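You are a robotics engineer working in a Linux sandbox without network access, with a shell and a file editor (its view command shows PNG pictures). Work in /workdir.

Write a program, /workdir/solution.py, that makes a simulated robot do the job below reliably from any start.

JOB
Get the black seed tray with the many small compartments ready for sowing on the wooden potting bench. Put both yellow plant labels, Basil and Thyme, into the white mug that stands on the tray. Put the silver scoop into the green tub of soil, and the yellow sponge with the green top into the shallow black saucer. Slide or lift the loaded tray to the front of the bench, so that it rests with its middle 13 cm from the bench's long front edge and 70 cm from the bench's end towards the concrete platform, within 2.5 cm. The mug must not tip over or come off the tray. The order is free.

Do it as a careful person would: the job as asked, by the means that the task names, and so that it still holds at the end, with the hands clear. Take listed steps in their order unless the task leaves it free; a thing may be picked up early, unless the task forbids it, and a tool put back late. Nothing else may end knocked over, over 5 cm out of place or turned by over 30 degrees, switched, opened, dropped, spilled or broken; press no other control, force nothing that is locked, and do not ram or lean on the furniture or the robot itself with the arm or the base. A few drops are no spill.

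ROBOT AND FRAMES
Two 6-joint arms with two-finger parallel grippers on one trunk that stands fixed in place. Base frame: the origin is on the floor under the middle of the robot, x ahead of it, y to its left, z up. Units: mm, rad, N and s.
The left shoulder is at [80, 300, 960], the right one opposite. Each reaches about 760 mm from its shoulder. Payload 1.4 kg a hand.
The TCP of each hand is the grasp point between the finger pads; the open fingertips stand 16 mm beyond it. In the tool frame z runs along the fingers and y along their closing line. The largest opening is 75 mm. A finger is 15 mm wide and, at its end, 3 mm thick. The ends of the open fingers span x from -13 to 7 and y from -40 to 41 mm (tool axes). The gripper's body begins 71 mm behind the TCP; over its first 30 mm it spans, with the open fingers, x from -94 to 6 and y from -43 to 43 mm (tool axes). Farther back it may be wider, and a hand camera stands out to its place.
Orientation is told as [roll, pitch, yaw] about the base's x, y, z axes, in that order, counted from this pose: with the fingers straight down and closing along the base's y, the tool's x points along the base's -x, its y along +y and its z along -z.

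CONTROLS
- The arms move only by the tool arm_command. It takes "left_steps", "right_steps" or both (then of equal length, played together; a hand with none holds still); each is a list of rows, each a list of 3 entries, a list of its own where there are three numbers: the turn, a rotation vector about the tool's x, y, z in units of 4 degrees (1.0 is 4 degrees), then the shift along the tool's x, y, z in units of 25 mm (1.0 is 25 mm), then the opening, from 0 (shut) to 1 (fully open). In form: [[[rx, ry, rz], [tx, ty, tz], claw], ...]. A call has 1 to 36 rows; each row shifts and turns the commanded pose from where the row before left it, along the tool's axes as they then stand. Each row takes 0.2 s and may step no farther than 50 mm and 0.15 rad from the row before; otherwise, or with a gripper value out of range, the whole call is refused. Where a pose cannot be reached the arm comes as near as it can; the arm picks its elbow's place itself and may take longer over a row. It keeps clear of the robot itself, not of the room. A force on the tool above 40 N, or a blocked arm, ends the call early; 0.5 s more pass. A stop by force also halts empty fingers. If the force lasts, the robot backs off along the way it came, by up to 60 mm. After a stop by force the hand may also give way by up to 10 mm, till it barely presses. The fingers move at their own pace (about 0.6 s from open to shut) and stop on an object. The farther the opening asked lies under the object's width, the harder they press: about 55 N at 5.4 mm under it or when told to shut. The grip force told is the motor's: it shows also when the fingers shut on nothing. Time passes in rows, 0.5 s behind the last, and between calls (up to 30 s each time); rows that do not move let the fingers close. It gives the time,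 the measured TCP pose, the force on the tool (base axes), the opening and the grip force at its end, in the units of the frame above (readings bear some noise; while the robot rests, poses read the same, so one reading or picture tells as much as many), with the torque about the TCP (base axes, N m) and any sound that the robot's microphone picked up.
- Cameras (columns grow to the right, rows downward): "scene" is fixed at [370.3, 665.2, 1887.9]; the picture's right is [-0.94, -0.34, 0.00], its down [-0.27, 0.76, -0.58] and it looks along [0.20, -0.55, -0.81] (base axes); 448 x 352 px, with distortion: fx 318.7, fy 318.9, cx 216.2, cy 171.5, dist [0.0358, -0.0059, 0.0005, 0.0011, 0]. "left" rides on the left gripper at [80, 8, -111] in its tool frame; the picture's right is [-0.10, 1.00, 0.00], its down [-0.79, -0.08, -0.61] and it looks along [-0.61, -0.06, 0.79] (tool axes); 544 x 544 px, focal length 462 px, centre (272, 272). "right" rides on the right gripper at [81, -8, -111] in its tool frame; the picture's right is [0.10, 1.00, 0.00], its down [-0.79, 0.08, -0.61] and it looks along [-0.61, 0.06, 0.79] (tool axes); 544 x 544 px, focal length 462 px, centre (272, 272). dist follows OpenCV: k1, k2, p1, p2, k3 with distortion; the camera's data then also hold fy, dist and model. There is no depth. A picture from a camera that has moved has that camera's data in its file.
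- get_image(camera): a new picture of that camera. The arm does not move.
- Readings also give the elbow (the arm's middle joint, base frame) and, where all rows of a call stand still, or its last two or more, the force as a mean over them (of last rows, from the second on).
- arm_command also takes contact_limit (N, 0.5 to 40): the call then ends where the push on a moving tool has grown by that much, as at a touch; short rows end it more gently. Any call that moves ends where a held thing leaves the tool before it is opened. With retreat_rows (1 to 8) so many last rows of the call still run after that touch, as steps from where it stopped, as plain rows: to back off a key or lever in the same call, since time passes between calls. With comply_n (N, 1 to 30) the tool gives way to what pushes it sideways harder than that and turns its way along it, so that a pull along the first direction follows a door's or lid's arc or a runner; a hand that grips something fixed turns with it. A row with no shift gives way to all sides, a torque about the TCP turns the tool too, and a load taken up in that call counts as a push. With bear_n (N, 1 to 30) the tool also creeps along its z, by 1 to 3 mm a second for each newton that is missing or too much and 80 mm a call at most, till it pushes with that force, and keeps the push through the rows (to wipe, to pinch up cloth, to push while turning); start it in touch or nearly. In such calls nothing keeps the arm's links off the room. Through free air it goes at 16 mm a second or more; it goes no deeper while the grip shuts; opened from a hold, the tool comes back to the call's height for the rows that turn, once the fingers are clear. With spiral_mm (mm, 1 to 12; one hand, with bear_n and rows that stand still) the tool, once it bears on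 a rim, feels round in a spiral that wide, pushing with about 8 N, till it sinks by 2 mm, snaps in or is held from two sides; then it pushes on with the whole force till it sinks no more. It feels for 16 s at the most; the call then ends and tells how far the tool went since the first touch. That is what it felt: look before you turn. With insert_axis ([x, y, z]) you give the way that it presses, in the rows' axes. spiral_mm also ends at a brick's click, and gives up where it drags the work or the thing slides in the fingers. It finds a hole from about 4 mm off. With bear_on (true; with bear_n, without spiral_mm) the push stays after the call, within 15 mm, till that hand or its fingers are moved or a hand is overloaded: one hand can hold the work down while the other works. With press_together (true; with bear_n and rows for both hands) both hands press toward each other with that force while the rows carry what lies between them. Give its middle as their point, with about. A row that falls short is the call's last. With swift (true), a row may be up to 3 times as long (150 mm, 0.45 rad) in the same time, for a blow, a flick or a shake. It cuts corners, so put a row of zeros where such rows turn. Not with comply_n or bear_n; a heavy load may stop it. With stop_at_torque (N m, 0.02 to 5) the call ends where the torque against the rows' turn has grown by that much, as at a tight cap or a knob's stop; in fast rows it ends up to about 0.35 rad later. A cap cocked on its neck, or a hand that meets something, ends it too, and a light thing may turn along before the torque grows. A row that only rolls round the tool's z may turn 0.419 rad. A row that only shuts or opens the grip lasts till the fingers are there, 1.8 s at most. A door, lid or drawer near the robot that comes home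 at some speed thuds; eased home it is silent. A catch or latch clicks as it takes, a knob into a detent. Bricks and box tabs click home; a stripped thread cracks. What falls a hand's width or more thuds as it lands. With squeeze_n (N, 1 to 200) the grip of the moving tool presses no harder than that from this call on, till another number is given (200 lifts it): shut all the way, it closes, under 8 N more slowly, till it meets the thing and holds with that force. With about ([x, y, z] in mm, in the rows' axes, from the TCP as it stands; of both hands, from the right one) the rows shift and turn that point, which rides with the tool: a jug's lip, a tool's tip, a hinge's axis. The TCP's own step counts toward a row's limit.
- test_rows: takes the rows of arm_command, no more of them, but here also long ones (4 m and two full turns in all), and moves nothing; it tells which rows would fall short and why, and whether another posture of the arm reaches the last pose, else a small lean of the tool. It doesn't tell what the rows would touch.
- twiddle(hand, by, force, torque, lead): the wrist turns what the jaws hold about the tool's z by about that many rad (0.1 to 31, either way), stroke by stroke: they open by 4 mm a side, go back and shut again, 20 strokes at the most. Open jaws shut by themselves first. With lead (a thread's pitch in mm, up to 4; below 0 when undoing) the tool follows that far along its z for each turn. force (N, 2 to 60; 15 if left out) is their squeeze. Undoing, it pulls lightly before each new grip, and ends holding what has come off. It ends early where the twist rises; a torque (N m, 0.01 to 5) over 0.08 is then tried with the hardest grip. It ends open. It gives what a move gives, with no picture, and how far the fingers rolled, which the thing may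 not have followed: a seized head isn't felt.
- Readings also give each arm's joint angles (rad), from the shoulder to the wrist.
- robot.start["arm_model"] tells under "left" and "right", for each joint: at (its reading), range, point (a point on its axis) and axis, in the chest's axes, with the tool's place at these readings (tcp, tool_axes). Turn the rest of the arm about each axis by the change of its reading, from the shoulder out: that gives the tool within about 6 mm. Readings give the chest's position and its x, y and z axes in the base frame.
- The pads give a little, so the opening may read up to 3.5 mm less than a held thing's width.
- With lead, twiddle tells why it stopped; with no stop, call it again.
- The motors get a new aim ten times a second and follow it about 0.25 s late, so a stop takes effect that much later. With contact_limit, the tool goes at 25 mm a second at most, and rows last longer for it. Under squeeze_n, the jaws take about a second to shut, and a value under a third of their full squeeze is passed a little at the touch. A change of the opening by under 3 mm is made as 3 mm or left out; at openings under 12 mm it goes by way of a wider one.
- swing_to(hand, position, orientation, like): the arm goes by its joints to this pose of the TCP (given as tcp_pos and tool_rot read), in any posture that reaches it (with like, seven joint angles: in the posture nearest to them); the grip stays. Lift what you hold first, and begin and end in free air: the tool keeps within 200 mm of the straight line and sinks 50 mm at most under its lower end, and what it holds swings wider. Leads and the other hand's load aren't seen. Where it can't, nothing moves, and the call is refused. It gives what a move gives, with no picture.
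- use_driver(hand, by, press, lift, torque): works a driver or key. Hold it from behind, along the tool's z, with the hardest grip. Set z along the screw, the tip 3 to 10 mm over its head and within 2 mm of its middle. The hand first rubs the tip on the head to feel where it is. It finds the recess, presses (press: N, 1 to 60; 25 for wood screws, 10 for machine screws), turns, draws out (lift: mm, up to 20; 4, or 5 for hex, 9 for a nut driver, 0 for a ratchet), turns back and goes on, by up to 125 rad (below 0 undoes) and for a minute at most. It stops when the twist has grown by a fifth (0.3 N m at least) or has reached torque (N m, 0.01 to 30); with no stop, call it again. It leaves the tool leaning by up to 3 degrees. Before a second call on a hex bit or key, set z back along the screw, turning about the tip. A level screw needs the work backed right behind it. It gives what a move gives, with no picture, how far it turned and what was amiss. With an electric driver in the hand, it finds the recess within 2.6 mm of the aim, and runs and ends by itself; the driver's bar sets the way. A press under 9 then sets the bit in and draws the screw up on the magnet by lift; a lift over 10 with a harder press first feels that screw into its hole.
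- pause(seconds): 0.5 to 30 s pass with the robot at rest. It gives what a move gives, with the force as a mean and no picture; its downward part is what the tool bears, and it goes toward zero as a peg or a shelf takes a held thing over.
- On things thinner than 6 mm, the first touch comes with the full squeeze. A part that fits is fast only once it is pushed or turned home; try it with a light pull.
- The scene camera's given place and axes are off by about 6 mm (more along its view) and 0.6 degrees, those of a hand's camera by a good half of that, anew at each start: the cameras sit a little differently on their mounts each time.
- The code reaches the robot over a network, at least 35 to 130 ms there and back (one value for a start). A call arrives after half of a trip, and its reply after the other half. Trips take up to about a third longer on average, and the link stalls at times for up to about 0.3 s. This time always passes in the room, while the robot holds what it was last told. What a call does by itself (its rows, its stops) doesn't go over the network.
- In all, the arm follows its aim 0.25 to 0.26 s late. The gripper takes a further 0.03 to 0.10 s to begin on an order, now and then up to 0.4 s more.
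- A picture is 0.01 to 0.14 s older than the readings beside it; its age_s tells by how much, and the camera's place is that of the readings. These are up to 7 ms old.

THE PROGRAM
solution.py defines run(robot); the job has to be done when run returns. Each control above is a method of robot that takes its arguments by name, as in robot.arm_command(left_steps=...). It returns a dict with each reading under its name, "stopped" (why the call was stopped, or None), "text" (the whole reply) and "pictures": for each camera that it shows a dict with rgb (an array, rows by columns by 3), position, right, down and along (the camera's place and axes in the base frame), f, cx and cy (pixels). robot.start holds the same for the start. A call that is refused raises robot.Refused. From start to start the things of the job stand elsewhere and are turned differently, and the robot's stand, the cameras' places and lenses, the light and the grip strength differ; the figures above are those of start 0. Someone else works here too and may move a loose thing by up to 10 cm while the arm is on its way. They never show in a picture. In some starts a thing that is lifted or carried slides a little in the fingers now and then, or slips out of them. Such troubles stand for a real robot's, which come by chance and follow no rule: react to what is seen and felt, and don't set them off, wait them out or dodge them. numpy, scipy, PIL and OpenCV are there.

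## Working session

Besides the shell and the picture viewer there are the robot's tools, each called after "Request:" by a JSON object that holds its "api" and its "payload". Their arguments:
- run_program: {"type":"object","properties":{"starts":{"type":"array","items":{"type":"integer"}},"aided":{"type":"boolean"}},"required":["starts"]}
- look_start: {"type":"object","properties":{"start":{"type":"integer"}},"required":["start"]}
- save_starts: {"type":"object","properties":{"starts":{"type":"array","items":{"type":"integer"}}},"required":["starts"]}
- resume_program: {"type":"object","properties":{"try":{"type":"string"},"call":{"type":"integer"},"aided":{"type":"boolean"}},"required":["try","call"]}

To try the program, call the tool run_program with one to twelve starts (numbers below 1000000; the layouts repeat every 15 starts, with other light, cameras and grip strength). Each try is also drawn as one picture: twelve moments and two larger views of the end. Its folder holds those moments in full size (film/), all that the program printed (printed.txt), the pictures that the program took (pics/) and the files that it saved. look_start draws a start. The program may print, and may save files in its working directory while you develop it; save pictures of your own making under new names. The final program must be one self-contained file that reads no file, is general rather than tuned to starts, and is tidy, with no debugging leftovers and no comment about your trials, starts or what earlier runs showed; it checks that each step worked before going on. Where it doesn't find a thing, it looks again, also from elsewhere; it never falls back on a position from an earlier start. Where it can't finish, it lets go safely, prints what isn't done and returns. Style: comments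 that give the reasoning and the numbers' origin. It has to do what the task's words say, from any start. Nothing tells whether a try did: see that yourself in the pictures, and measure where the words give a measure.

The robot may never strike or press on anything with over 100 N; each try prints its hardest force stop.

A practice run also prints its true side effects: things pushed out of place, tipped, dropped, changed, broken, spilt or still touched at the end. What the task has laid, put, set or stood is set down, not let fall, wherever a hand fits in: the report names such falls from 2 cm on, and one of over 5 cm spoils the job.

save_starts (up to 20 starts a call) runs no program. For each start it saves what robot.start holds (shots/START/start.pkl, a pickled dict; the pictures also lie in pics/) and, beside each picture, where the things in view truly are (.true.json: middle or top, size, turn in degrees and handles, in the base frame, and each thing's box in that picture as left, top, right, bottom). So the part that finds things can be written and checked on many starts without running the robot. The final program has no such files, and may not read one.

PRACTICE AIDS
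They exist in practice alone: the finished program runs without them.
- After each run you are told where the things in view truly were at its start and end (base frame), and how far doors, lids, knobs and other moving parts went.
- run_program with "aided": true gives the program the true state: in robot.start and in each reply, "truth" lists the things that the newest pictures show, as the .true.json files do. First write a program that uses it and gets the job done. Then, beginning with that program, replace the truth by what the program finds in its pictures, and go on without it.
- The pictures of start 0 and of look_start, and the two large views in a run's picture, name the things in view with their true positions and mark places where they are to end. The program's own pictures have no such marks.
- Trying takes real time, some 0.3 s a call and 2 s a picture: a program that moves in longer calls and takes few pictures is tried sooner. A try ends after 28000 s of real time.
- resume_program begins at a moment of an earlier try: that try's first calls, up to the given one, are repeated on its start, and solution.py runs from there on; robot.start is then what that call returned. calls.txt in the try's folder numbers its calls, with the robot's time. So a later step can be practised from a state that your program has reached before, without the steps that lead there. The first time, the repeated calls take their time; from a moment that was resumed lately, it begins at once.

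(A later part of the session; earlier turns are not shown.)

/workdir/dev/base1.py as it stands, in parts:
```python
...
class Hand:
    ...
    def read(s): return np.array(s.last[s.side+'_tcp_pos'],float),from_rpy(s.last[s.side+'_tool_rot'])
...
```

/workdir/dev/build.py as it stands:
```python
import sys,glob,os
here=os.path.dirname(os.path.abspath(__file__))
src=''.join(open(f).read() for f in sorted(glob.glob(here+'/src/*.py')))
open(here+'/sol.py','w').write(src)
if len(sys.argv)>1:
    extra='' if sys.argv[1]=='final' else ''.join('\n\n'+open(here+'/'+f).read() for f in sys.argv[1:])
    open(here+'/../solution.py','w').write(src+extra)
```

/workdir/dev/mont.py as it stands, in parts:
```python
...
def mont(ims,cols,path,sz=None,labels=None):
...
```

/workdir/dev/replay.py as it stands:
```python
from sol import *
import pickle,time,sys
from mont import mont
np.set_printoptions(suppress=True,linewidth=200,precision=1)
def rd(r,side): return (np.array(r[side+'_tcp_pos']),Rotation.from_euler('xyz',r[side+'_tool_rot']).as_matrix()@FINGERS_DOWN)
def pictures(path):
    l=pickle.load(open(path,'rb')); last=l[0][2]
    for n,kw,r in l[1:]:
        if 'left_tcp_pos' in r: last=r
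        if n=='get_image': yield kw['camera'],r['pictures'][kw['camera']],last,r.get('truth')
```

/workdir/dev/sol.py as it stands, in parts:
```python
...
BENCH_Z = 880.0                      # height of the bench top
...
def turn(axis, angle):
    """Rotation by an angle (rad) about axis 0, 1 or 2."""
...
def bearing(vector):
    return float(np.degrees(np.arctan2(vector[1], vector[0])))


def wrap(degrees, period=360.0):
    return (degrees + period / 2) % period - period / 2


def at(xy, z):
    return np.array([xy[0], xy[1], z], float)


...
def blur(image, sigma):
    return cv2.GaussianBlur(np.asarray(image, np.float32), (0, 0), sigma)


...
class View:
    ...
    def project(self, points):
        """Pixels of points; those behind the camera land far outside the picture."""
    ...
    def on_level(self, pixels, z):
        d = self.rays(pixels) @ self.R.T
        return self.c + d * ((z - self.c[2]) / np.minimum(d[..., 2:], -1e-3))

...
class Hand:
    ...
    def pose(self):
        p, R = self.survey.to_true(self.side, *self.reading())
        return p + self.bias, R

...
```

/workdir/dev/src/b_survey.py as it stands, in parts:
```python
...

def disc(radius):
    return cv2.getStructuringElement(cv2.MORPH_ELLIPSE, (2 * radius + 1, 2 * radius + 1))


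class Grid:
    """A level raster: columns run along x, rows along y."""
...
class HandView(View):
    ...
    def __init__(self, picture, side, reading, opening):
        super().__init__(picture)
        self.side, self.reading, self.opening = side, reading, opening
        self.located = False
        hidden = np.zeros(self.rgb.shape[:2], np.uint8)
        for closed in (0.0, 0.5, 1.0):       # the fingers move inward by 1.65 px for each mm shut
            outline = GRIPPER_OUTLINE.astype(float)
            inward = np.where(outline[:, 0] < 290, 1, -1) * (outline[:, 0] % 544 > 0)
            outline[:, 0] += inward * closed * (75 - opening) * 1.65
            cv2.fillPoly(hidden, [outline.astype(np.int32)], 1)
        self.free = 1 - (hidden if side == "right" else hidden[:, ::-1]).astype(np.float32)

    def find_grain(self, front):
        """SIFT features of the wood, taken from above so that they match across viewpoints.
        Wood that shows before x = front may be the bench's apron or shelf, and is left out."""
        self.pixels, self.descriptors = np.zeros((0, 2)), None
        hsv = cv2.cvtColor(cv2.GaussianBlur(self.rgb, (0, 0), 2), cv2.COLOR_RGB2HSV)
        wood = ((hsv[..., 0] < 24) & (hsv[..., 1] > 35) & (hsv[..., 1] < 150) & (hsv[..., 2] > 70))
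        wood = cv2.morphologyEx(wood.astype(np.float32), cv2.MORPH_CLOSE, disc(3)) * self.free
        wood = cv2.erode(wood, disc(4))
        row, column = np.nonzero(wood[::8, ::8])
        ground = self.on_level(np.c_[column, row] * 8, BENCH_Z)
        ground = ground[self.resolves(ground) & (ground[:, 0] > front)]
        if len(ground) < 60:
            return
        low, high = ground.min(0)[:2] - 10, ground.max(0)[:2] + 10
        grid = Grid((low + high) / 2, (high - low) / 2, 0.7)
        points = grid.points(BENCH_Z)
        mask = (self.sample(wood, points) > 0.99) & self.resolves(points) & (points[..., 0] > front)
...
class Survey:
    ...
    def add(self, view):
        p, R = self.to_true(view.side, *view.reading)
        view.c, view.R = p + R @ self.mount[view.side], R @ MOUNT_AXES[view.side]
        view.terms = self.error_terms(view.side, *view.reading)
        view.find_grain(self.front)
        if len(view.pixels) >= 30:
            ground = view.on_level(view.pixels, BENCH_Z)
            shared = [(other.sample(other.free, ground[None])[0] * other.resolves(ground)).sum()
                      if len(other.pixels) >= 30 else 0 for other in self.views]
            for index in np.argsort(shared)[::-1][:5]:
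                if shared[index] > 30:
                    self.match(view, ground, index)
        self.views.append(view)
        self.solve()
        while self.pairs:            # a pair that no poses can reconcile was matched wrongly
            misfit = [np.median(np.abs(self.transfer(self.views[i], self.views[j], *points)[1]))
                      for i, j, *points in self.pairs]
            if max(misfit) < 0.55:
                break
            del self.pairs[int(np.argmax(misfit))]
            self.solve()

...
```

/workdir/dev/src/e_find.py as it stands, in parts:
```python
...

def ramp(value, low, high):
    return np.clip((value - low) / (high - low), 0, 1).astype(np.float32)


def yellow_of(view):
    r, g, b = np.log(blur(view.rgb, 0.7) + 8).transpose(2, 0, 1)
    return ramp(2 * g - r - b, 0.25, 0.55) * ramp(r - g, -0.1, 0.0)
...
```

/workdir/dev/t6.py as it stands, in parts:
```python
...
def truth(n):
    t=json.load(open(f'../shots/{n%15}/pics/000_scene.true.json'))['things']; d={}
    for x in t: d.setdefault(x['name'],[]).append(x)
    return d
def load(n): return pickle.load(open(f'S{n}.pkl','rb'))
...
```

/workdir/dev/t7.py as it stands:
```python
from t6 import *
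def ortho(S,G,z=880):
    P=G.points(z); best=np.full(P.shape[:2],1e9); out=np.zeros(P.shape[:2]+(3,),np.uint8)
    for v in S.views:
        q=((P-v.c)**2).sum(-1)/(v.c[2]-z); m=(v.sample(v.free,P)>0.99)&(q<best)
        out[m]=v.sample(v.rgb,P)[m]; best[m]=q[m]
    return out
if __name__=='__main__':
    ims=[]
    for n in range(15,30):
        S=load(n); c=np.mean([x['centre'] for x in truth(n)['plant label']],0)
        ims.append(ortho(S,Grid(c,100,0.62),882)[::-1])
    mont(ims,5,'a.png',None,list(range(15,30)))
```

View /workdir/dev/a.png

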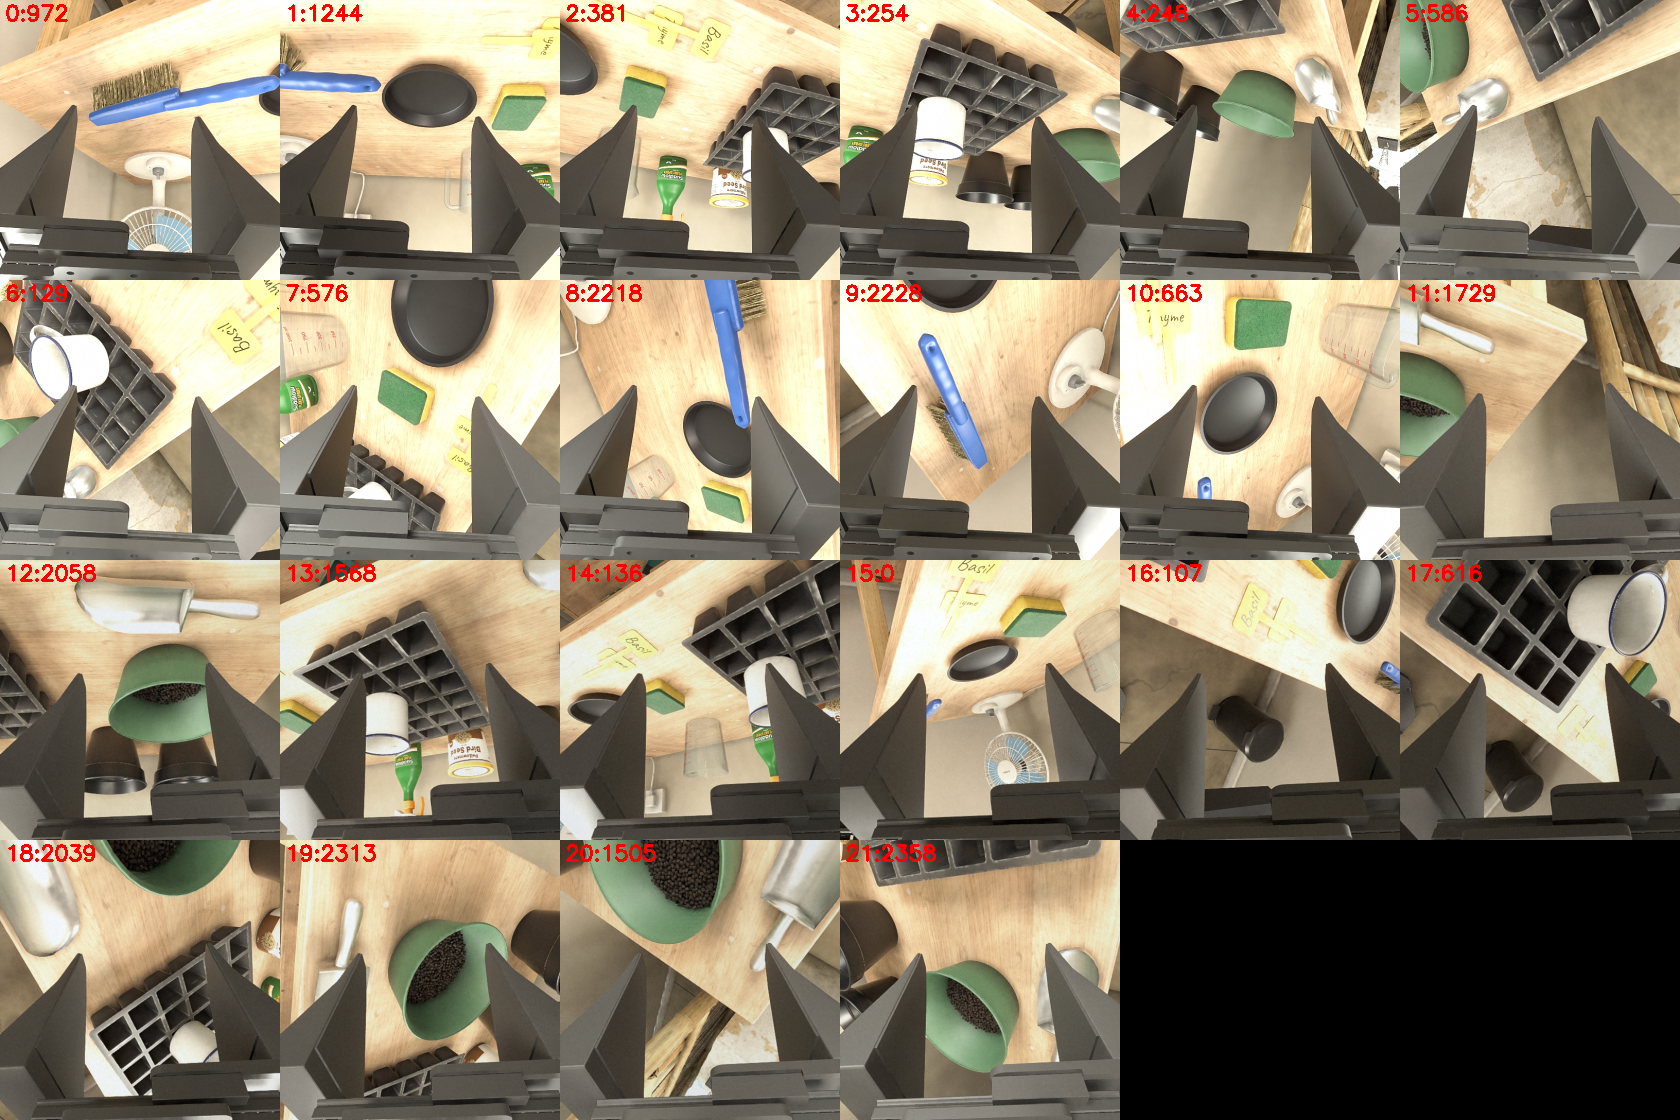

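```bash
cd /workdir/dev && cat > t8.py <<'E'
from t6 import *
def feats(v):
    rgb=blur(v.rgb,0.8); r,g,b=rgb.transpose(2,0,1); lr,lg,lb=np.log(rgb+12).transpose(2,0,1)
    rows,cols=np.mgrid[0:544:4,0:544:4]; P=v.on_level(np.dstack([cols,rows]),880)
    on=(P[...,0]>500)&(P[...,0]<900)&(v.free[::4,::4]>0)
    s=rgb[::4,::4][on]; s=s[(s[:,0]>s[:,2]+15)&(s[:,0]>=s[:,1])&(s[:,0]>0.6*np.percentile(s[:,0],90))]
    wood=np.median(s,0) if len(s) else np.array([200,160,130.])
    return rgb,wood
for n in (15,18,22,23,27,26):
    S=load(n); T=truth(n); print(n)
    for i in (2,10,14,12):
        v=S.views[i]; rgb,wood=feats(v)
        def col(p):
            u,w=v.project(np.array(p,float)); 
            return str(rgb[int(w),int(u)].astype(int)) if 0<=u<544 and 0<=w<544 and v.free[int(w),int(u)] else '-'
        l=T['plant label'][0]['centre']; sp=T['sponge'][0]['centre']; sa=T['black pot saucer'][0]['centre']; sc=T['soil scoop'][0]['centre']
        if i==12: print('  ',i,wood.astype(int),'scoop',[col((sc[0]+dx,sc[1]+dy,900)) for dx,dy in ((0,-40),(15,-40),(-15,-40),(0,60))])
        else: print('  ',i,wood.astype(int),'label',col((l[0]+20,l[1]+22,882)),'near',col((l[0]+45,l[1]+10,880)),'sponge',col((sp[0],sp[1],912)),'saucer',col((sa[0],sa[1],885)))
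E
python3 t8.py; python3 - <<'E'
import sys; sys.path.insert(0,'/workdir/dev')
import os; os.chdir('/workdir/dev')
from t7 import *
ims=[]
for n,i in ((15,12),(18,19),(22,18),(26,12),(27,20),(28,12),(25,12),(20,19)):
    ims.append(load(n).views[i].rgb[:330])
mont(ims,4,'a.png',410)
E
```

```text
15
   2 [253 228 192] label [254 248 154] near [254 238 205] sponge [105 150 118] saucer -
   10 [230 202 170] label - near [246 222 189] sponge [ 76 127  87] saucer [57 55 57]
   14 [248 230 197] label [254 246 143] near [252 236 204] sponge [120 162 138] saucer -
   12 [237 216 189] scoop ['[254 254 254]', '[254 253 254]', '[222 225 222]', '[252 253 254]']
18
   2 [217 173 128] label [241 211 102] near [235 193 144] sponge [ 89 118  82] saucer -
   10 [219 175 133] label - near [251 208 157] sponge - saucer [51 46 42]
   14 [199 165 126] label [236 202  89] near [220 180 140] sponge [ 84 111  83] saucer -
   12 [205 177 142] scoop ['[237 244 248]', '[231 233 232]', '[197 192 176]', '[232 239 243]']
22
   2 [194 169 135] label [218 197  88] near [194 170 141] sponge [ 71 103  82] saucer -
   10 [191 164 129] label [223 203  93] near [203 175 144] sponge [63 99 71] saucer [ 85  94 101]
   14 [178 156 129] label [241 227 153] near [237 219 197] sponge [ 98 130 107] saucer [79 86 93]
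   12 [192 173 150] scoop ['-', '-', '-', '[193 198 201]']
23
   2 [253 239 188] label [254 254 179] near [252 246 202] sponge - saucer -
   10 [253 237 188] label - near [254 254 227] sponge [105 163 105] saucer [110 108 101]
   14 [233 215 175] label [239 241 164] near [237 233 200] sponge [128 158 120] saucer -
   12 [218 190 148] scoop ['[223 218 199]', '[236 240 242]', '[171 165 141]', '[232 237 239]']
27
   2 [230 174 123] label [254 207  89] near [245 190  95] sponge [ 95 115  79] saucer -
   10 [198 150 106] label - near [216 164  84] sponge [70 95 60] saucer [47 39 34]
   14 [180 148 110] label - near - sponge [ 81 102  77] saucer -
   12 [186 157 121] scoop ['[185 182 171]', '[207 199 186]', '[193 185 164]', '[136 137 111]']
26
   2 [253 235 187] label [254 254 148] near [254 253 211] sponge [123 167 130] saucer -
   10 [251 221 178] label - near [254 253 216] sponge - saucer [84 85 85]
   14 [240 208 167] label - near - sponge [117 150 119] saucer -
   12 [227 191 156] scoop ['[254 254 254]', '[254 254 252]', '[254 253 251]', '[217 209 196]']
```

View /workdir/dev/a.png

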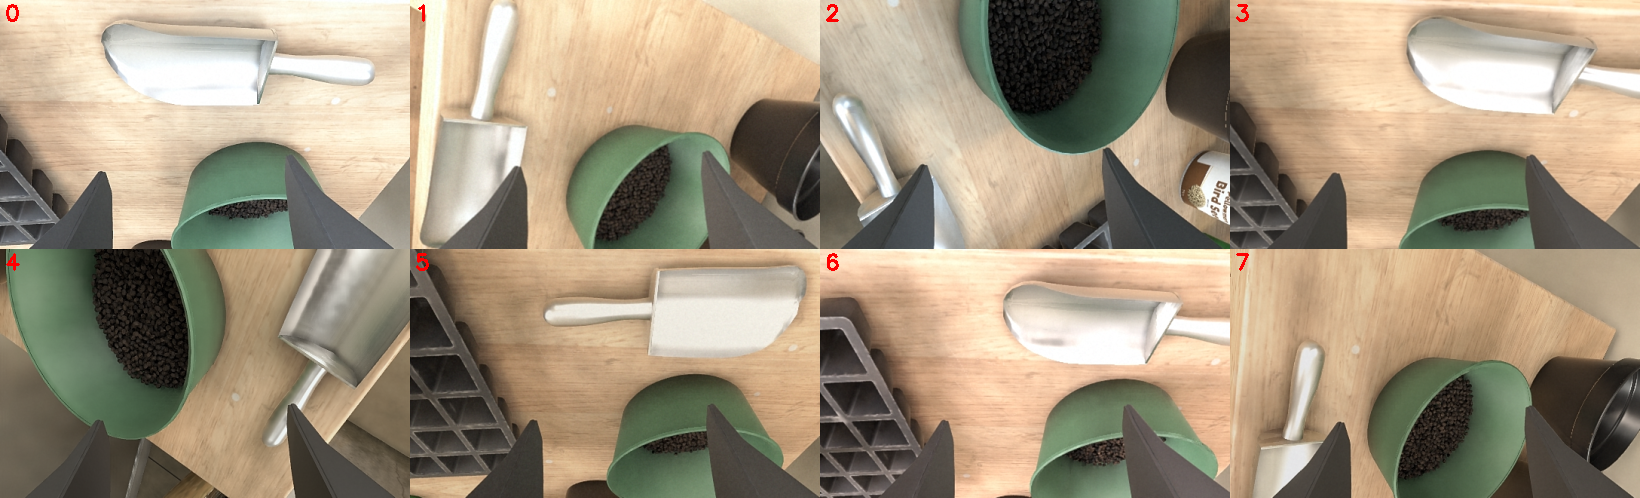

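```bash
cd /workdir/dev && python3 - <<'E'
s=open('src/b_survey.py').read()
s=s.replace('''def disc(radius):''','''def ramp(value, low, high):
    """0 at low, 1 at high, straight between them."""
    return np.clip((value - low) / (high - low), 0, 1).astype(np.float32)


def disc(radius):''')
old=s[s.index("        hsv = cv2.cvtColor"):s.index("        row, column = np.nonzero(wood[::8, ::8])")]
new='''        wood = (self.likeness["wood"] > 127).astype(np.float32)
        wood = cv2.erode(cv2.morphologyEx(wood, cv2.MORPH_CLOSE, disc(3)) * self.free, disc(4))
'''
s=s.replace(old,new)
s=s.replace('''    def find_grain(self, front):''','''    def sort_colours(self):
        """How much each pixel (0 to 255) is of each colour. Exposure and tint vary even within
        a picture, so most colours are judged against the wood round about."""
        rgb = blur(self.rgb, 0.8)
        r, g, b = rgb.transpose(2, 0, 1)
        pixels = np.dstack(np.meshgrid(np.arange(544), np.arange(544)))
        on_bench = (self.on_level(pixels, BENCH_Z)[..., 0] > 430) * self.free
        seed = on_bench * (r > g - 3) * (r > b + 18) * (g < b + 62) * (r > 0.55 * np.percentile(r, 97))
        small = cv2.resize(np.dstack([rgb * seed[..., None], seed]), (68, 68), interpolation=cv2.INTER_AREA)
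        usual = small.sum((0, 1)) + [200, 170, 135, 1]
        field = cv2.resize(blur(small, 5) + 0.02 * usual / usual[3], (544, 544))
        wood_r, wood_g, wood_b = (field[..., :3] / field[..., 3:]).transpose(2, 0, 1)
        light, chroma = r / wood_r, (r - b) / (wood_r - wood_b)
        green = ramp((g - np.maximum(r, b)) / (g + 15), 0.04, 0.11)
        blue = ramp((b - r) / (b + 15), 0.14, 0.32) * ramp(b - g, 0, 12)
        yellow = ramp((g - b) - (wood_g - wood_b), 14, 34) * (1 - green)
        plain = (1 - green) * (1 - blue) * (1 - yellow)
        black = plain * ramp(light, 0.85, 0.65) * ramp(chroma, 0.42, 0.25)
        silver = plain * ramp(light, 0.45, 0.6) * ramp(chroma / np.minimum(light, 1), 0.7, 0.45)
        wood = plain * ramp(light, 0.4, 0.5) * ramp(chroma, 0.25, 0.42)
        self.likeness = {name: (255 * share * self.free).astype(np.uint8) for name, share in dict(
            green=green, blue=blue, yellow=yellow, black=black, silver=silver, wood=wood).items()}

    def find_grain(self, front):''')
s=s.replace("        view.find_grain(self.front)","        view.sort_colours()\n        view.find_grain(self.front)")
s=s.replace("self.free = 1 - (hidden if side == \"right\" else hidden[:, ::-1]).astype(np.float32)","self.free = 1 - (hidden if side == \"right\" else hidden[:, ::-1])")
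open('src/b_survey.py','w').write(s)
s=open('src/e_find.py').read()
s=s.replace('''def ramp(value, low, high):
    return np.clip((value - low) / (high - low), 0, 1).astype(np.float32)


''','')
open('src/e_find.py','w').write(s)
E
python3 build.py; python3 t6.py; cat > t8.py <<'E'
from t6 import *
def paint(v):
    L=v.likeness; out=np.zeros((544,544,3),np.float32)
    for k,c in dict(green=(0,200,0),blue=(0,0,255),yellow=(255,255,0),black=(130,0,130),silver=(230,230,230),wood=(90,60,20)).items():
        out=np.maximum(out,L[k][...,None]/255*np.array(c))
    return out.astype(np.uint8)
if __name__=='__main__':
    ims=[]
    for n,i in ((23,2),(23,10),(23,14),(23,6),(23,18),(26,10),(26,12),(22,18),(22,14),(27,3),(27,20),(27,7)):
        v=load(n).views[i]; ims+= [v.rgb[:420],paint(v)[:420]]
    mont(ims,6,'a.png',275)
E
python3 t8.py
```

```text
15 5.1s 68 mis 0.18 0.29 24 1544 [0.7 1.1 0.9 0.3 0.2 0.2] [] [  79.7   11.5 -110.5] [  76.1   -6.7 -110.2]
16 5.3s 61 mis 0.22 0.37 22 1341 [0.7 1.2 1.  0.5 0.2 0.2] [4] [  83.1    8.  -114.5] [  85.7   -8.4 -115.4]
17 4.9s 65 mis 0.20 0.30 22 1659 [0.7 0.9 1.6 0.7 0.3 0.2] [17] [  78.2    6.3 -108. ] [  80.    -9.9 -111.2]
18 5.4s 58 mis 0.23 0.34 19 1196 [0.5 1.2 1.7 0.6 0.3 0.2] [4] [  78.2    8.8 -111.1] [  81.6   -8.3 -116.4]
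19 5.2s 67 mis 0.16 0.23 26 1732 [0.8 1.2 1.5 0.4 0.2 0.2] [] [  80.3    8.5 -112.3] [  77.8   -8.1 -110.4]
20 5.3s 60 mis 0.20 0.30 20 1353 [1.3 1.2 2.1 0.6 0.3 0.3] [4] [  80.2    7.7 -109.4] [  79.    -3.5 -113.5]
21 6.1s 65 mis 0.19 0.32 22 1549 [0.8 1.2 1.3 0.4 0.2 0.2] [] [  84.3    9.3 -119.7] [  79.5   -5.3 -111.3]
22 5.1s 64 mis 0.20 0.30 22 1551 [0.6 0.9 1.5 0.5 0.2 0.2] [] [  79.3   11.8 -115.5] [  81.8   -4.3 -107.1]
23 5.6s 63 mis 0.21 0.37 21 1299 [0.9 1.3 1.4 0.5 0.3 0.2] [17] [  78.6    5.1 -111.2] [  82.7   -5.5 -115.2]
24 5.5s 64 mis 0.17 0.31 23 1584 [2.1 1.6 3.1 0.6 0.4 0.3] [4] [  82.3    7.2 -115.7] [  80.1   -7.3 -110.8]
25 5.1s 62 mis 0.20 0.36 23 1286 [0.9 1.4 1.2 0.5 0.3 0.3] [4] [  82.8    3.2 -114.1] [  81.3   -8.9 -113.2]
26 5.1s 63 mis 0.17 0.27 21 1450 [0.9 1.  1.2 0.4 0.2 0.2] [17] [  77.7    8.2 -106. ] [  80.1   -5.7 -114.8]
27 5.6s 71 mis 0.14 0.20 28 1850 [0.9 1.1 1.8 0.6 0.5 0.2] [] [  77.8   11.3 -107.6] [  77.9   -8.6 -113.7]
28 5.8s 62 mis 0.23 0.31 22 1268 [1.  1.4 1.4 0.4 0.2 0.2] [4] [  84.7    5.  -118.1] [  78.3   -6.  -114.2]
29 5.0s 66 mis 0.17 0.27 23 1483 [1.  1.4 1.6 0.5 0.3 0.2] [] [  83.6    7.4 -114.2] [  81.6   -7.8 -110.1]
```

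View /workdir/dev/a.png

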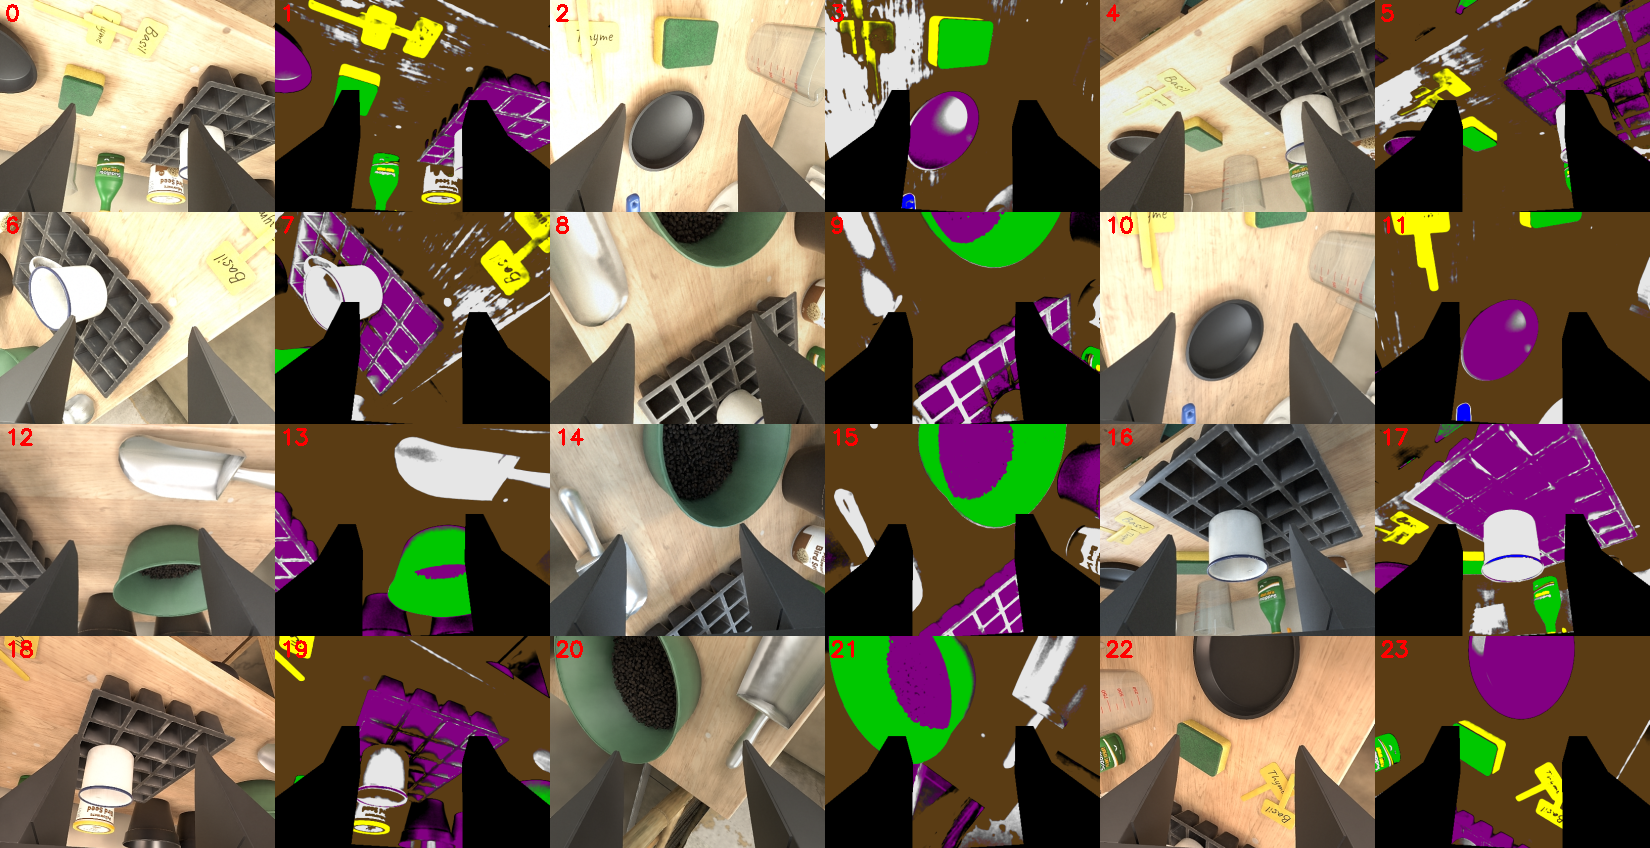

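```bash
cd /workdir/dev && python3 - <<'E'
from t6 import *
v=load(23).views[10]; rgb=blur(v.rgb,0.8)
print([tuple(rgb[80,u].astype(int).tolist()) for u in range(10,170,12)])
ims=[]
for n,i in ((23,6),(27,3),(18,17),(22,14),(20,2),(16,13)):
    v=load(n).views[i]; m=truth(n)['enamel mug'][0]['centre']; u,w=v.project(np.array([m[0],m[1],1000.])).astype(int)
    u=np.clip(u,100,444); w=np.clip(w,100,444)
    c=v.rgb[w-100:w+100,u-100:u+100]; l=np.log(blur(c,0.8)+12); x=l[...,2]-l[...,0]
    th=cv2.morphologyEx(x,cv2.MORPH_TOPHAT,disc(7))
    ims+=[c,(255*ramp(x,-0.4,0.4)).astype(np.uint8),(255*ramp(th,0,0.4)).astype(np.uint8)]
mont(ims,6,'a.png',260)
E
```

```text
[(254, 254, 254), (254, 254, 250), (246, 244, 184), (254, 254, 203), (223, 218, 129), (254, 254, 215), (237, 234, 147), (232, 227, 171), (249, 247, 185), (198, 188, 129), (254, 254, 191), (254, 254, 237), (254, 254, 243), (254, 254, 236)]
```

View /workdir/dev/a.png

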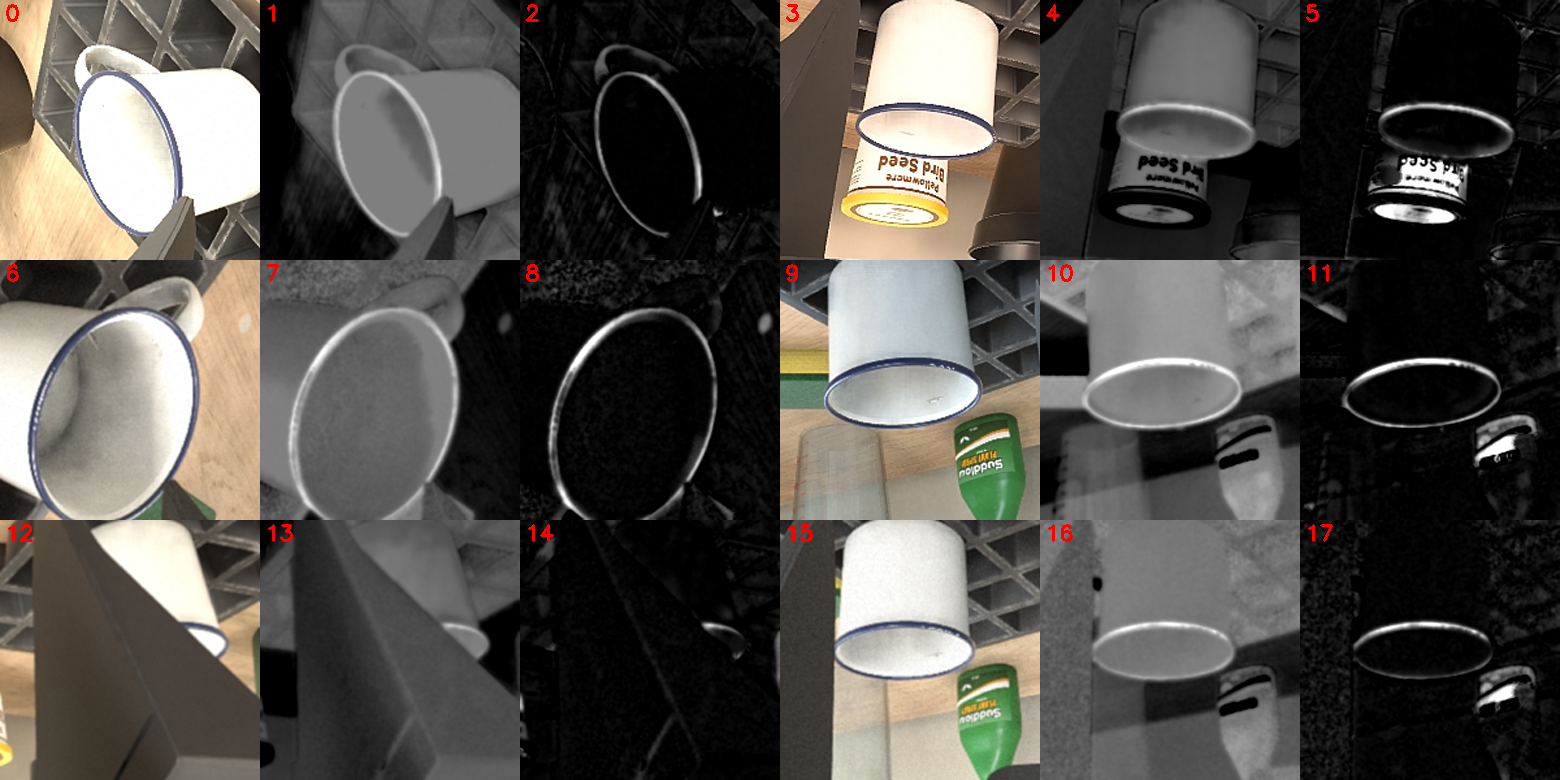

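```bash
cd /workdir/dev && python3 - <<'E'
s=open('src/b_survey.py').read()
old=s[s.index("        rgb = blur(self.rgb, 0.8)"):s.index("    def find_grain")]
new='''        r, g, b = blur(self.rgb, 0.8).transpose(2, 0, 1)
        pixels = np.dstack(np.meshgrid(np.arange(544), np.arange(544)))
        seed = self.free * (self.on_level(pixels, BENCH_Z)[..., 0] > 430)
        seed = seed * (r > g - 3) * (g < b + 62) * (r > 0.55 * np.percentile(r, 97))

        def round_about(value, where, usual):
            small = cv2.resize(np.dstack([value * where, where]).astype(np.float32), (68, 68),
                               interpolation=cv2.INTER_AREA)
            usual = small.sum((0, 1)) + np.float32([usual, 1])
            field = cv2.resize(blur(small, 5) + 0.02 * usual / usual[1], (544, 544))
            return field[..., 0] / field[..., 1]

        tinted = seed * (r > b + 18)
        washed_out = seed * (g > 248)        # in the lamp's glare the wood is all but white
        light, chroma = r / round_about(r, tinted, 200), (r - b) / round_about(r - b, tinted, 65)
        green = ramp((g - np.maximum(r, b)) / (g + 15), 0.04, 0.11)
        blue = ramp((b - np.maximum(r, g)) / (b + 15), 0.08, 0.18)
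        yellow = ramp(g - b - round_about(g - b, tinted | washed_out, 35), 13, 31) * (1 - green)
        plain = (1 - green) * (1 - blue) * (1 - yellow)
        black = plain * ramp(light, 0.85, 0.65) * ramp(chroma, 0.45, 0.28)
        silver = plain * ramp(light, 0.45, 0.6) * ramp(chroma / np.minimum(light, 1), 0.75, 0.5)
        wood = plain * ramp(light, 0.4, 0.5) * ramp(chroma, 0.25, 0.42)
        # The mug's rim is a thin dark line that is bluer than what lies on either side.
        ridge = cv2.morphologyEx(np.log((b + 12) / (np.maximum(r, g) + 12)), cv2.MORPH_TOPHAT, disc(7))
        rim = ramp(ridge, 0.05, 0.3) * ramp(g / (cv2.dilate(g, disc(5)) + 1), 0.95, 0.8)
        shares = dict(green=green, blue=blue, yellow=yellow, black=black, silver=silver, wood=wood, rim=rim)
        self.likeness = {name: (255 * share * self.free).astype(np.uint8) for name, share in shares.items()}

'''
s=s.replace(old,new)
s=s.replace("seed = self.free * (self.on_level(pixels, BENCH_Z)[..., 0] > 430)\n        seed = seed * (r > g - 3) * (g < b + 62) * (r > 0.55 * np.percentile(r, 97))","seed = (self.free > 0) & (self.on_level(pixels, BENCH_Z)[..., 0] > 430)\n        seed &= (r > g - 3) & (g < b + 62) & (r > 0.55 * np.percentile(r, 97))")
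s=s.replace("tinted = seed * (r > b + 18)","tinted = seed & (r > b + 18)").replace("washed_out = seed * (g > 248) ","washed_out = seed & (g > 248) ")
open('src/b_survey.py','w').write(s)
E
cat > src/c_things.py <<'E'


# ---------------------------------------------------------------- the things and their shapes

def outline(half_u, half_v, corner, z, middle=0.0):
    """Points round a level rounded rectangle."""
    angle = np.radians(np.add.outer([0, 90, 180, 270], np.linspace(0, 90, 7)).ravel())
    u = middle + np.repeat([1, -1, -1, 1], 7) * (half_u - corner) + corner * np.cos(angle)
    v = np.repeat([1, 1, -1, -1], 7) * (half_v - corner) + corner * np.sin(angle)
    return np.c_[u, v, np.full(len(u), float(z))]


def slab(half_u, half_v, corner, low, high, middle=0.0, taper=0.0):
    foot = outline(half_u - taper, half_v - taper, max(corner - taper, 1), low, middle)
    return np.vstack([foot, outline(half_u, half_v, corner, high, middle)])


def sections(*rows):
    """A body given by half-round or round cross-sections: place along it, radius, axis height, top."""
    angle = np.radians(np.arange(0, 360, 22.5))
    return np.vstack([np.c_[np.full(len(angle), u), radius * np.cos(angle),
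                            np.minimum(axis + radius * np.sin(angle), top)]
                      for u, radius, axis, top in rows])


def outside_box(u, v, half_u, half_v, corner):
    """Signed distance from a rounded rectangle."""
    a, b = np.abs(u) - half_u + corner, np.abs(v) - half_v + corner
    return np.hypot(np.maximum(a, 0), np.maximum(b, 0)) + np.minimum(np.maximum(a, b), 0) - corner


class Thing:
    """Something that stands at a flat pose (x, y, yaw in degrees) on the level z.

    colour: what it shows as; parts: the convex bodies of that colour, in its own axes u, v, up;
    blocks: the room it takes, as (middle along u, half u, half v, corner radius, height);
    period: the turn after which it looks the same (0 if it is round). Sizes are as measured."""
    period, level = 360, BENCH_Z

    def __init__(self, pose, z=None):
        self.pose = np.array(pose, float)
        self.z = self.level if z is None else z

    @property
    def xy(self):
        return self.pose[:2]

    @property
    def yaw(self):
        return self.pose[2]

    def frame(self):
        return at(self.xy, self.z), turn(2, np.radians(self.yaw))

    def to_world(self, points):
        p, R = self.frame()
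        return p + np.asarray(points, float) @ R.T

    def bodies(self):
        return [self.to_world(part) for part in self.parts]

    def outside(self, points, flat=False):
        """Distance of points from the thing (flat: from its ground plan); negative within."""
        p, R = self.frame()
        u, v, height = np.moveaxis((points - p) @ R, -1, 0)
        gaps = []
        for middle, half_u, half_v, corner, top in self.blocks:
            side, above = outside_box(u - middle, v, half_u, half_v, corner), height - top
            gaps.append(side if flat else np.where((side > 0) & (above > 0), np.hypot(side, above),
                                                   np.maximum(side, above)))
        return np.min(gaps, 0)


class Label(Thing):
    """It points from the stem's tip to the head."""
    name, colour = "label", "yellow"
    blocks = [(34.75, 17.75, 31, 5, 2), (-12.5, 40, 5.5, 4, 2)]
    parts = [slab(half_u, half_v, corner, 0, top, middle) for middle, half_u, half_v, corner, top in blocks]


class Sponge(Thing):
    name, colour, period = "sponge", "green", 180
    blocks = [(0, 45, 30, 3, 32)]
    parts = [slab(45, 30, 3, 25, 32)]


class Saucer(Thing):
    name, colour, period = "saucer", "black", 0
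    blocks = [(0, 78, 78, 78, 25)]
    parts = [slab(77, 77, 77, 0, 25, taper=13)]


class Tub(Thing):
    name, colour, period = "tub", "green", 0
    blocks = [(0, 98, 98, 98, 92)]
    parts = [slab(96, 96, 96, 0, 92, taper=20)]


class Scoop(Thing):
    """It points from the blade's tip to the handle."""
    name, colour = "scoop", "silver"
    blocks = [(-46, 63, 37, 15, 41), (60, 50, 14, 10, 39)]
    parts = [sections((-109, 10, 10, 6), (-95, 26, 26, 16), (-65, 35, 35, 32), (17, 37, 37, 41)),
             sections((17, 9, 25, 99), (85, 13, 25, 99), (103, 11, 25, 99), (109, 4, 25, 99))]


class Tray(Thing):
    name, colour, period = "tray", "black", 180
    blocks = [(0, 165, 110, 4, 50)]
    parts = [slab(165, 110, 4, 0, 50, taper=14)]


class Mug(Thing):
    """It is found by its blue rim. Its handle points away from the robot."""
    name, colour, period, level = "mug", "rim", 0, BENCH_Z + 50
    blocks = [(0, 43, 43, 43, 80), (55, 20, 8, 4, 72)]
    parts = [outline(41.5, 41.5, 41.5, 78.5)]


class Brush(Thing):
    """Not part of the job, but tall, and it lies next to the saucer."""
    name, colour, period = "brush", "blue", 180
    blocks = [(0, 145, 22, 10, 78)]
    parts = [slab(142, 13, 10, 52, 76)]
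E
cat > src/e_find.py <<'E'


# ---------------------------------------------------------------- finding things

def silhouette(view, things):
    mask = np.zeros(view.free.shape, np.uint8)
    for thing in things:
        for body in thing.bodies():
            hull = cv2.convexHull(np.round(view.project(body) * 16).astype(np.int32))
            if thing.colour == "rim":
                cv2.polylines(mask, [hull], True, 1, 3, shift=4)
            else:
                cv2.fillConvexPoly(mask, hull, 1, shift=4)
    return mask


def evidence(view, kind):
    """For each pixel, 1 if it speaks for this kind of thing, down to -1 if against it."""
    like = {name: share.astype(np.float32) / 255 for name, share in view.likeness.items()}
    if kind is Mug:
        return like["rim"]
    if kind is Label:                # close over the lettering
        return 2 * cv2.morphologyEx(like["yellow"], cv2.MORPH_CLOSE, disc(2)) - view.free
    if kind in (Tray, Saucer):       # their glints, and the mug, are no proof against them
        return like["black"] - np.maximum(like["wood"], like["yellow"] + like["green"]) - 0.2 * like["silver"]
    if kind is Tub:                  # nor is the soil against the tub
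        return like["green"] - like["wood"] - like["silver"] - 0.2 * like["black"]
    return 2 * like[kind.colour] - view.free


def seen_share(view, thing):
    """How much of a thing's outline lies in the free part of a picture."""
    return float(view.sample(view.free, np.vstack(thing.bodies())[None]).mean())


def best_views(views, thing, count=5):
    def worth(view):
        return seen_share(view, thing) / np.linalg.norm(view.c - at(thing.xy, thing.z)) * (0.2 + view.located)
    return [view for view in sorted(views, key=worth, reverse=True)[:count] if seen_share(view, thing) > 0.15]


def climb(score, start, steps, finest):
    """Maximises a score by steps along each coordinate, halving them down to a share finest."""
    best, value, scale = np.array(start, float), score(np.array(start, float)), 1.0
    while scale >= finest:
        before = value
        for k in np.nonzero(steps)[0]:
            for sign in (1, -1):
                trial = best.copy()
                trial[k] += sign * scale * steps[k]
                if (result := score(trial)) > value:
                    best, value = trial, result
                    break
        if value == before:
            scale /= 2
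    return best, value


def fit(things, views, step=4.0):
    """Shifts and turns things of one kind till their silhouettes cover the most evidence."""
    kind, z = type(things[0]), things[0].z
    images = [evidence(view, kind) for view in views]
    if kind is Mug:
        images = [blur(image, step / 2) for image in images]

    def placed(poses):
        return [kind(pose, z) for pose in poses.reshape(-1, 3)]

    def score(poses):
        return sum(cv2.sumElems(cv2.copyTo(image, silhouette(view, placed(poses))))[0]
                   for view, image in zip(views, images))

    steps = np.tile([step, step, step if kind.period else 0], len(things))
    poses, value = climb(score, np.ravel([thing.pose for thing in things]), steps, 0.06)
    return placed(poses), value


def agreement(things, views):
    """1 if the things' colour fills their silhouettes and ends there, about 0 for a chance place."""
    inner, outer = [], []
    for view in views:
        image, mask = evidence(view, type(things[0])), silhouette(view, things)
        inner.append(image[(mask & view.free) > 0])
        outer.append(image[(cv2.dilate(mask, disc(12)) - cv2.dilate(mask, disc(3))) & view.free > 0])
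    inner, outer = np.concatenate(inner + [[]]), np.concatenate(outer + [[]])
    if min(len(inner), len(outer)) < 150:
        return 0.0
    return float(inner.mean() - outer.mean()) / (1 if isinstance(things[0], Mug) else 2)


def candidates(kind, views, centre, half, z=None, count=4):
    """The places where a kind's ground plan best matches all pictures laid over each other."""
    sample = kind((0, 0, 0), z)
    points = np.vstack(sample.bodies())
    reach = np.linalg.norm(points[:, :2], axis=1).max() + 15
    step = 2.0 if kind in (Label, Mug) else 4.0
    grid = Grid(centre, np.add(half, reach), step)
    level = grid.points(points[:, 2].mean())
    total, weight = np.zeros(level.shape[:2], np.float32), np.full(level.shape[:2], 1e-3, np.float32)
    for view in views:
        sharp = np.minimum(1e3 * (view.c[2] - BENCH_Z) / np.linalg.norm(level - view.c, axis=2) ** 2, 4) ** 2
        total += view.sample(blur(evidence(view, kind), 1.5), level) * sharp
        weight += view.sample(view.free.astype(np.float32), level) * sharp
    fused = total / (weight + 0.3)
    patch = Grid((0, 0), step * (int(reach / step) + 0.5), step).points(sample.z) + [step / 2, step / 2, 0]
    found = []
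    for yaw in np.arange(0, kind.period or 1, 8):
        gap = kind((0, 0, yaw), z).outside(patch, flat=True)
        if kind is Mug:
            gap = np.abs(np.linalg.norm(patch[..., :2], axis=2) - 41.5) - 3
        inside, ring = gap < 0, (gap > 2) & (gap < 14)
        match = cv2.filter2D(fused, -1, inside / inside.sum() - 0.5 * ring / ring.sum(),
                             borderType=cv2.BORDER_CONSTANT)
        for row, column in np.argwhere((match == cv2.dilate(match, disc(4))) & (match > 0.6 * match.max())):
            found.append((match[row, column], kind((*grid.to_world((column, row)), yaw), z)))
    chosen = []
    for _, thing in sorted(found, key=lambda item: -item[0]):
        if all(np.linalg.norm(thing.xy - other.xy) > 12
               or abs(wrap(thing.yaw - other.yaw, kind.period or 1)) > 20 for other in chosen):
            chosen.append(thing)
        if len(chosen) == count:
            break
    return chosen


def find(kind, views, centre, half, z=None):
    """The best match of a kind within half of centre, and its agreement."""
    best = None, 0.0
    for guess in candidates(kind, views, centre, half, z, 3):
        some = best_views(views, guess)
        things = fit([guess], some)[0]
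        if (quality := agreement(things, some)) > best[1]:
            best = things[0], quality
    return best
E
python3 build.py; python3 t6.py >/dev/null; cat > t9.py <<'E'
from t6 import *
def true_pose(T,kind):
    if kind is Sponge:
        x=T['sponge'][0]; c=np.array(x['corners'])[:,:2]; e=[c[1]-c[0],c[2]-c[1]]; e=max(e,key=np.linalg.norm); return np.r_[x['centre'][:2],bearing(e)]
    nm={Saucer:'black pot saucer',Tub:'green soil tub',Scoop:'soil scoop',Tray:'seed tray',Mug:'enamel mug',Brush:'hand brush'}[kind]
    if nm not in T: return np.zeros(3)
    x=T[nm][0]; return np.r_[x['centre'][:2],x['yaw']]
if __name__=='__main__':
  for n in map(int,sys.argv[1:]):
    S=load(n); T=truth(n); out=[]
    for kind in (Tray,Mug,Sponge,Saucer,Tub,Scoop,Brush):
        t=time.time(); th,q=find(kind,S.views,(600,0),(150,620)); tp=true_pose(T,kind)
        d=th.pose-tp; d[2]=wrap(d[2],kind.period) if kind.period else 0
        out.append('%s %.0f %.0f %.0f q%.2f %.0fs'%(kind.name,*d,q,time.time()-t))
    print(n,' | '.join(out))
E
python3 t9.py 15 16 17 18 19 20 21 22 > o1.txt & python3 t9.py 23 24 25 26 27 28 29 > o2.txt; wait; cat o1.txt o2.txt
```

```text
15 tray -1 6 2 q0.78 1s | mug -18 4 0 q0.35 1s | sponge -5 1 -1 q0.99 0s | saucer -6 0 0 q0.93 0s | tub -3 4 0 q0.78 0s | scoop -4 3 0 q0.77 1s | brush -10 -9 -3 q0.69 1s
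16 tray 1 6 1 q0.80 0s | mug -15 6 0 q0.28 0s | sponge -0 5 0 q0.98 0s | saucer 0 4 0 q0.91 0s | tub -1 5 0 q0.83 0s | scoop -4 3 0 q0.80 0s | brush -5 -4 -2 q0.70 0s
17 tray 2 2 0 q0.83 0s | mug -15 6 0 q0.27 0s | sponge -0 2 0 q0.98 0s | saucer 0 3 0 q0.95 0s | tub -0 3 0 q0.78 0s | scoop -2 2 1 q0.76 0s | brush -2 -5 -2 q0.71 1s
18 tray 1 3 1 q0.70 0s | mug -18 2 0 q0.30 0s | sponge -4 -1 -0 q0.98 0s | saucer -6 -1 0 q0.95 0s | tub -2 -2 0 q0.79 0s | scoop -2 -2 0 q0.65 0s | brush -11 -12 -3 q0.66 1s
19 tray 0 8 1 q0.80 0s | mug -18 9 0 q0.31 0s | sponge -1 8 1 q0.98 0s | saucer 0 8 0 q0.96 0s | tub -6 10 0 q0.78 0s | scoop -8 6 2 q0.75 0s | brush 539 -552 -90 q0.70 0s
20 tray 6 -10 -2 q0.77 0s | mug -12 -6 0 q0.31 0s | sponge -2 -9 -1 q0.98 0s | saucer -6 -9 0 q0.93 0s | tub 12 -10 0 q0.75 0s | scoop 8 -8 -3 q0.52 0s | brush -14 -16 -4 q0.69 1s
21 tray 6 -9 -1 q0.72 0s | mug -14 -10 0 q0.47 0s | sponge -1 -11 -0 q0.96 0s | saucer -6 -9 0 q0.96 0s | tub 11 -10 0 q0.78 0s | scoop -112 447 3 q0.65 0s | brush -10 -23 -2 q0.65 0s
22 tray 1 1 0 q0.77 0s | mug -14 -0 0 q0.43 0s | sponge 1 1 -0 q0.99 0s | saucer 0 2 0 q0.96 0s | tub 2 4 0 q0.75 0s | scoop -2 1 0 q0.82 1s | brush -0 -13 -1 q0.66 0s
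23 tray 9 7 1 q0.61 1s | mug -13 4 0 q0.20 1s | sponge 4 6 2 q0.98 0s | saucer 4 6 0 q0.93 0s | tub 0 8 0 q0.75 0s | scoop 1 3 3 q0.48 1s | brush 3 -4 -2 q0.66 1s
24 tray 5 -8 0 q0.73 0s | mug -15 -9 0 q0.37 0s | sponge -3 -12 -2 q0.97 0s | saucer -10 -10 0 q0.95 0s | tub 8 -12 0 q0.80 0s | scoop 8 -9 0 q0.65 1s | brush -19 -17 -3 q0.67 0s
25 tray -11 -4 0 q0.75 0s | mug -30 -4 0 q0.40 0s | sponge -16 -4 -1 q0.97 0s | saucer -19 -3 0 q0.93 0s | tub -9 -2 0 q0.73 0s | scoop -11 0 1 q0.69 0s | brush -24 -9 -2 q0.71 0s
26 tray -1 6 2 q0.78 0s | mug -21 4 0 q0.33 0s | sponge -4 4 1 q0.92 0s | saucer -3 3 0 q0.96 0s | tub -8 5 0 q0.77 0s | scoop -10 2 2 q0.74 0s | brush -5 -9 -4 q0.68 1s
27 tray -5 7 2 q0.70 1s | mug -23 4 0 q0.35 0s | sponge -6 4 0 q0.98 0s | saucer -6 4 0 q0.95 0s | tub -9 5 0 q0.77 0s | scoop -7 2 4 q0.54 1s | brush -7 -9 -2 q0.66 0s
28 tray -1 -6 -1 q0.71 0s | mug -20 -6 0 q0.39 0s | sponge -6 -6 -0 q0.98 0s | saucer -9 -7 0 q0.95 0s | tub 2 -6 0 q0.75 0s | scoop 2 -2 -4 q0.63 0s | brush -16 -14 -3 q0.71 0s
29 tray -8 4 0 q0.79 0s | mug -27 4 0 q0.37 0s | sponge -10 5 0 q0.97 0s | saucer -10 5 0 q0.97 0s | tub -10 8 0 q0.80 0s | scoop -10 6 1 q0.77 0s | brush -11 -7 -2 q0.64 0s
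```

```bash
cd /workdir/dev && cat > t10.py <<'E'
from t9 import *
def overlay(v,things,col=(255,0,0)):
    im=v.rgb.copy()
    for th in things:
        m=silhouette(v,[th]); 
        if th.colour=='rim': 
            for u,w in v.project(th.bodies()[0]): cv2.circle(im,(int(round(u)),int(round(w))),1,col,-1)
            continue
        cs,_=cv2.findContours(m,cv2.RETR_LIST,cv2.CHAIN_APPROX_NONE); cv2.drawContours(im,cs,-1,col,1)
    return im
if __name__=='__main__':
    S=load(22); th=[find(k,S.views,(600,0),(150,500))[0] for k in (Tray,Mug,Sponge,Saucer,Tub,Scoop,Brush)]
    mont([overlay(S.views[i],th)[:400] for i in (0,1,3,6,12,17,19,20,21)],3,'a.png')
E
python3 t10.py
```

```text
(no output)
```

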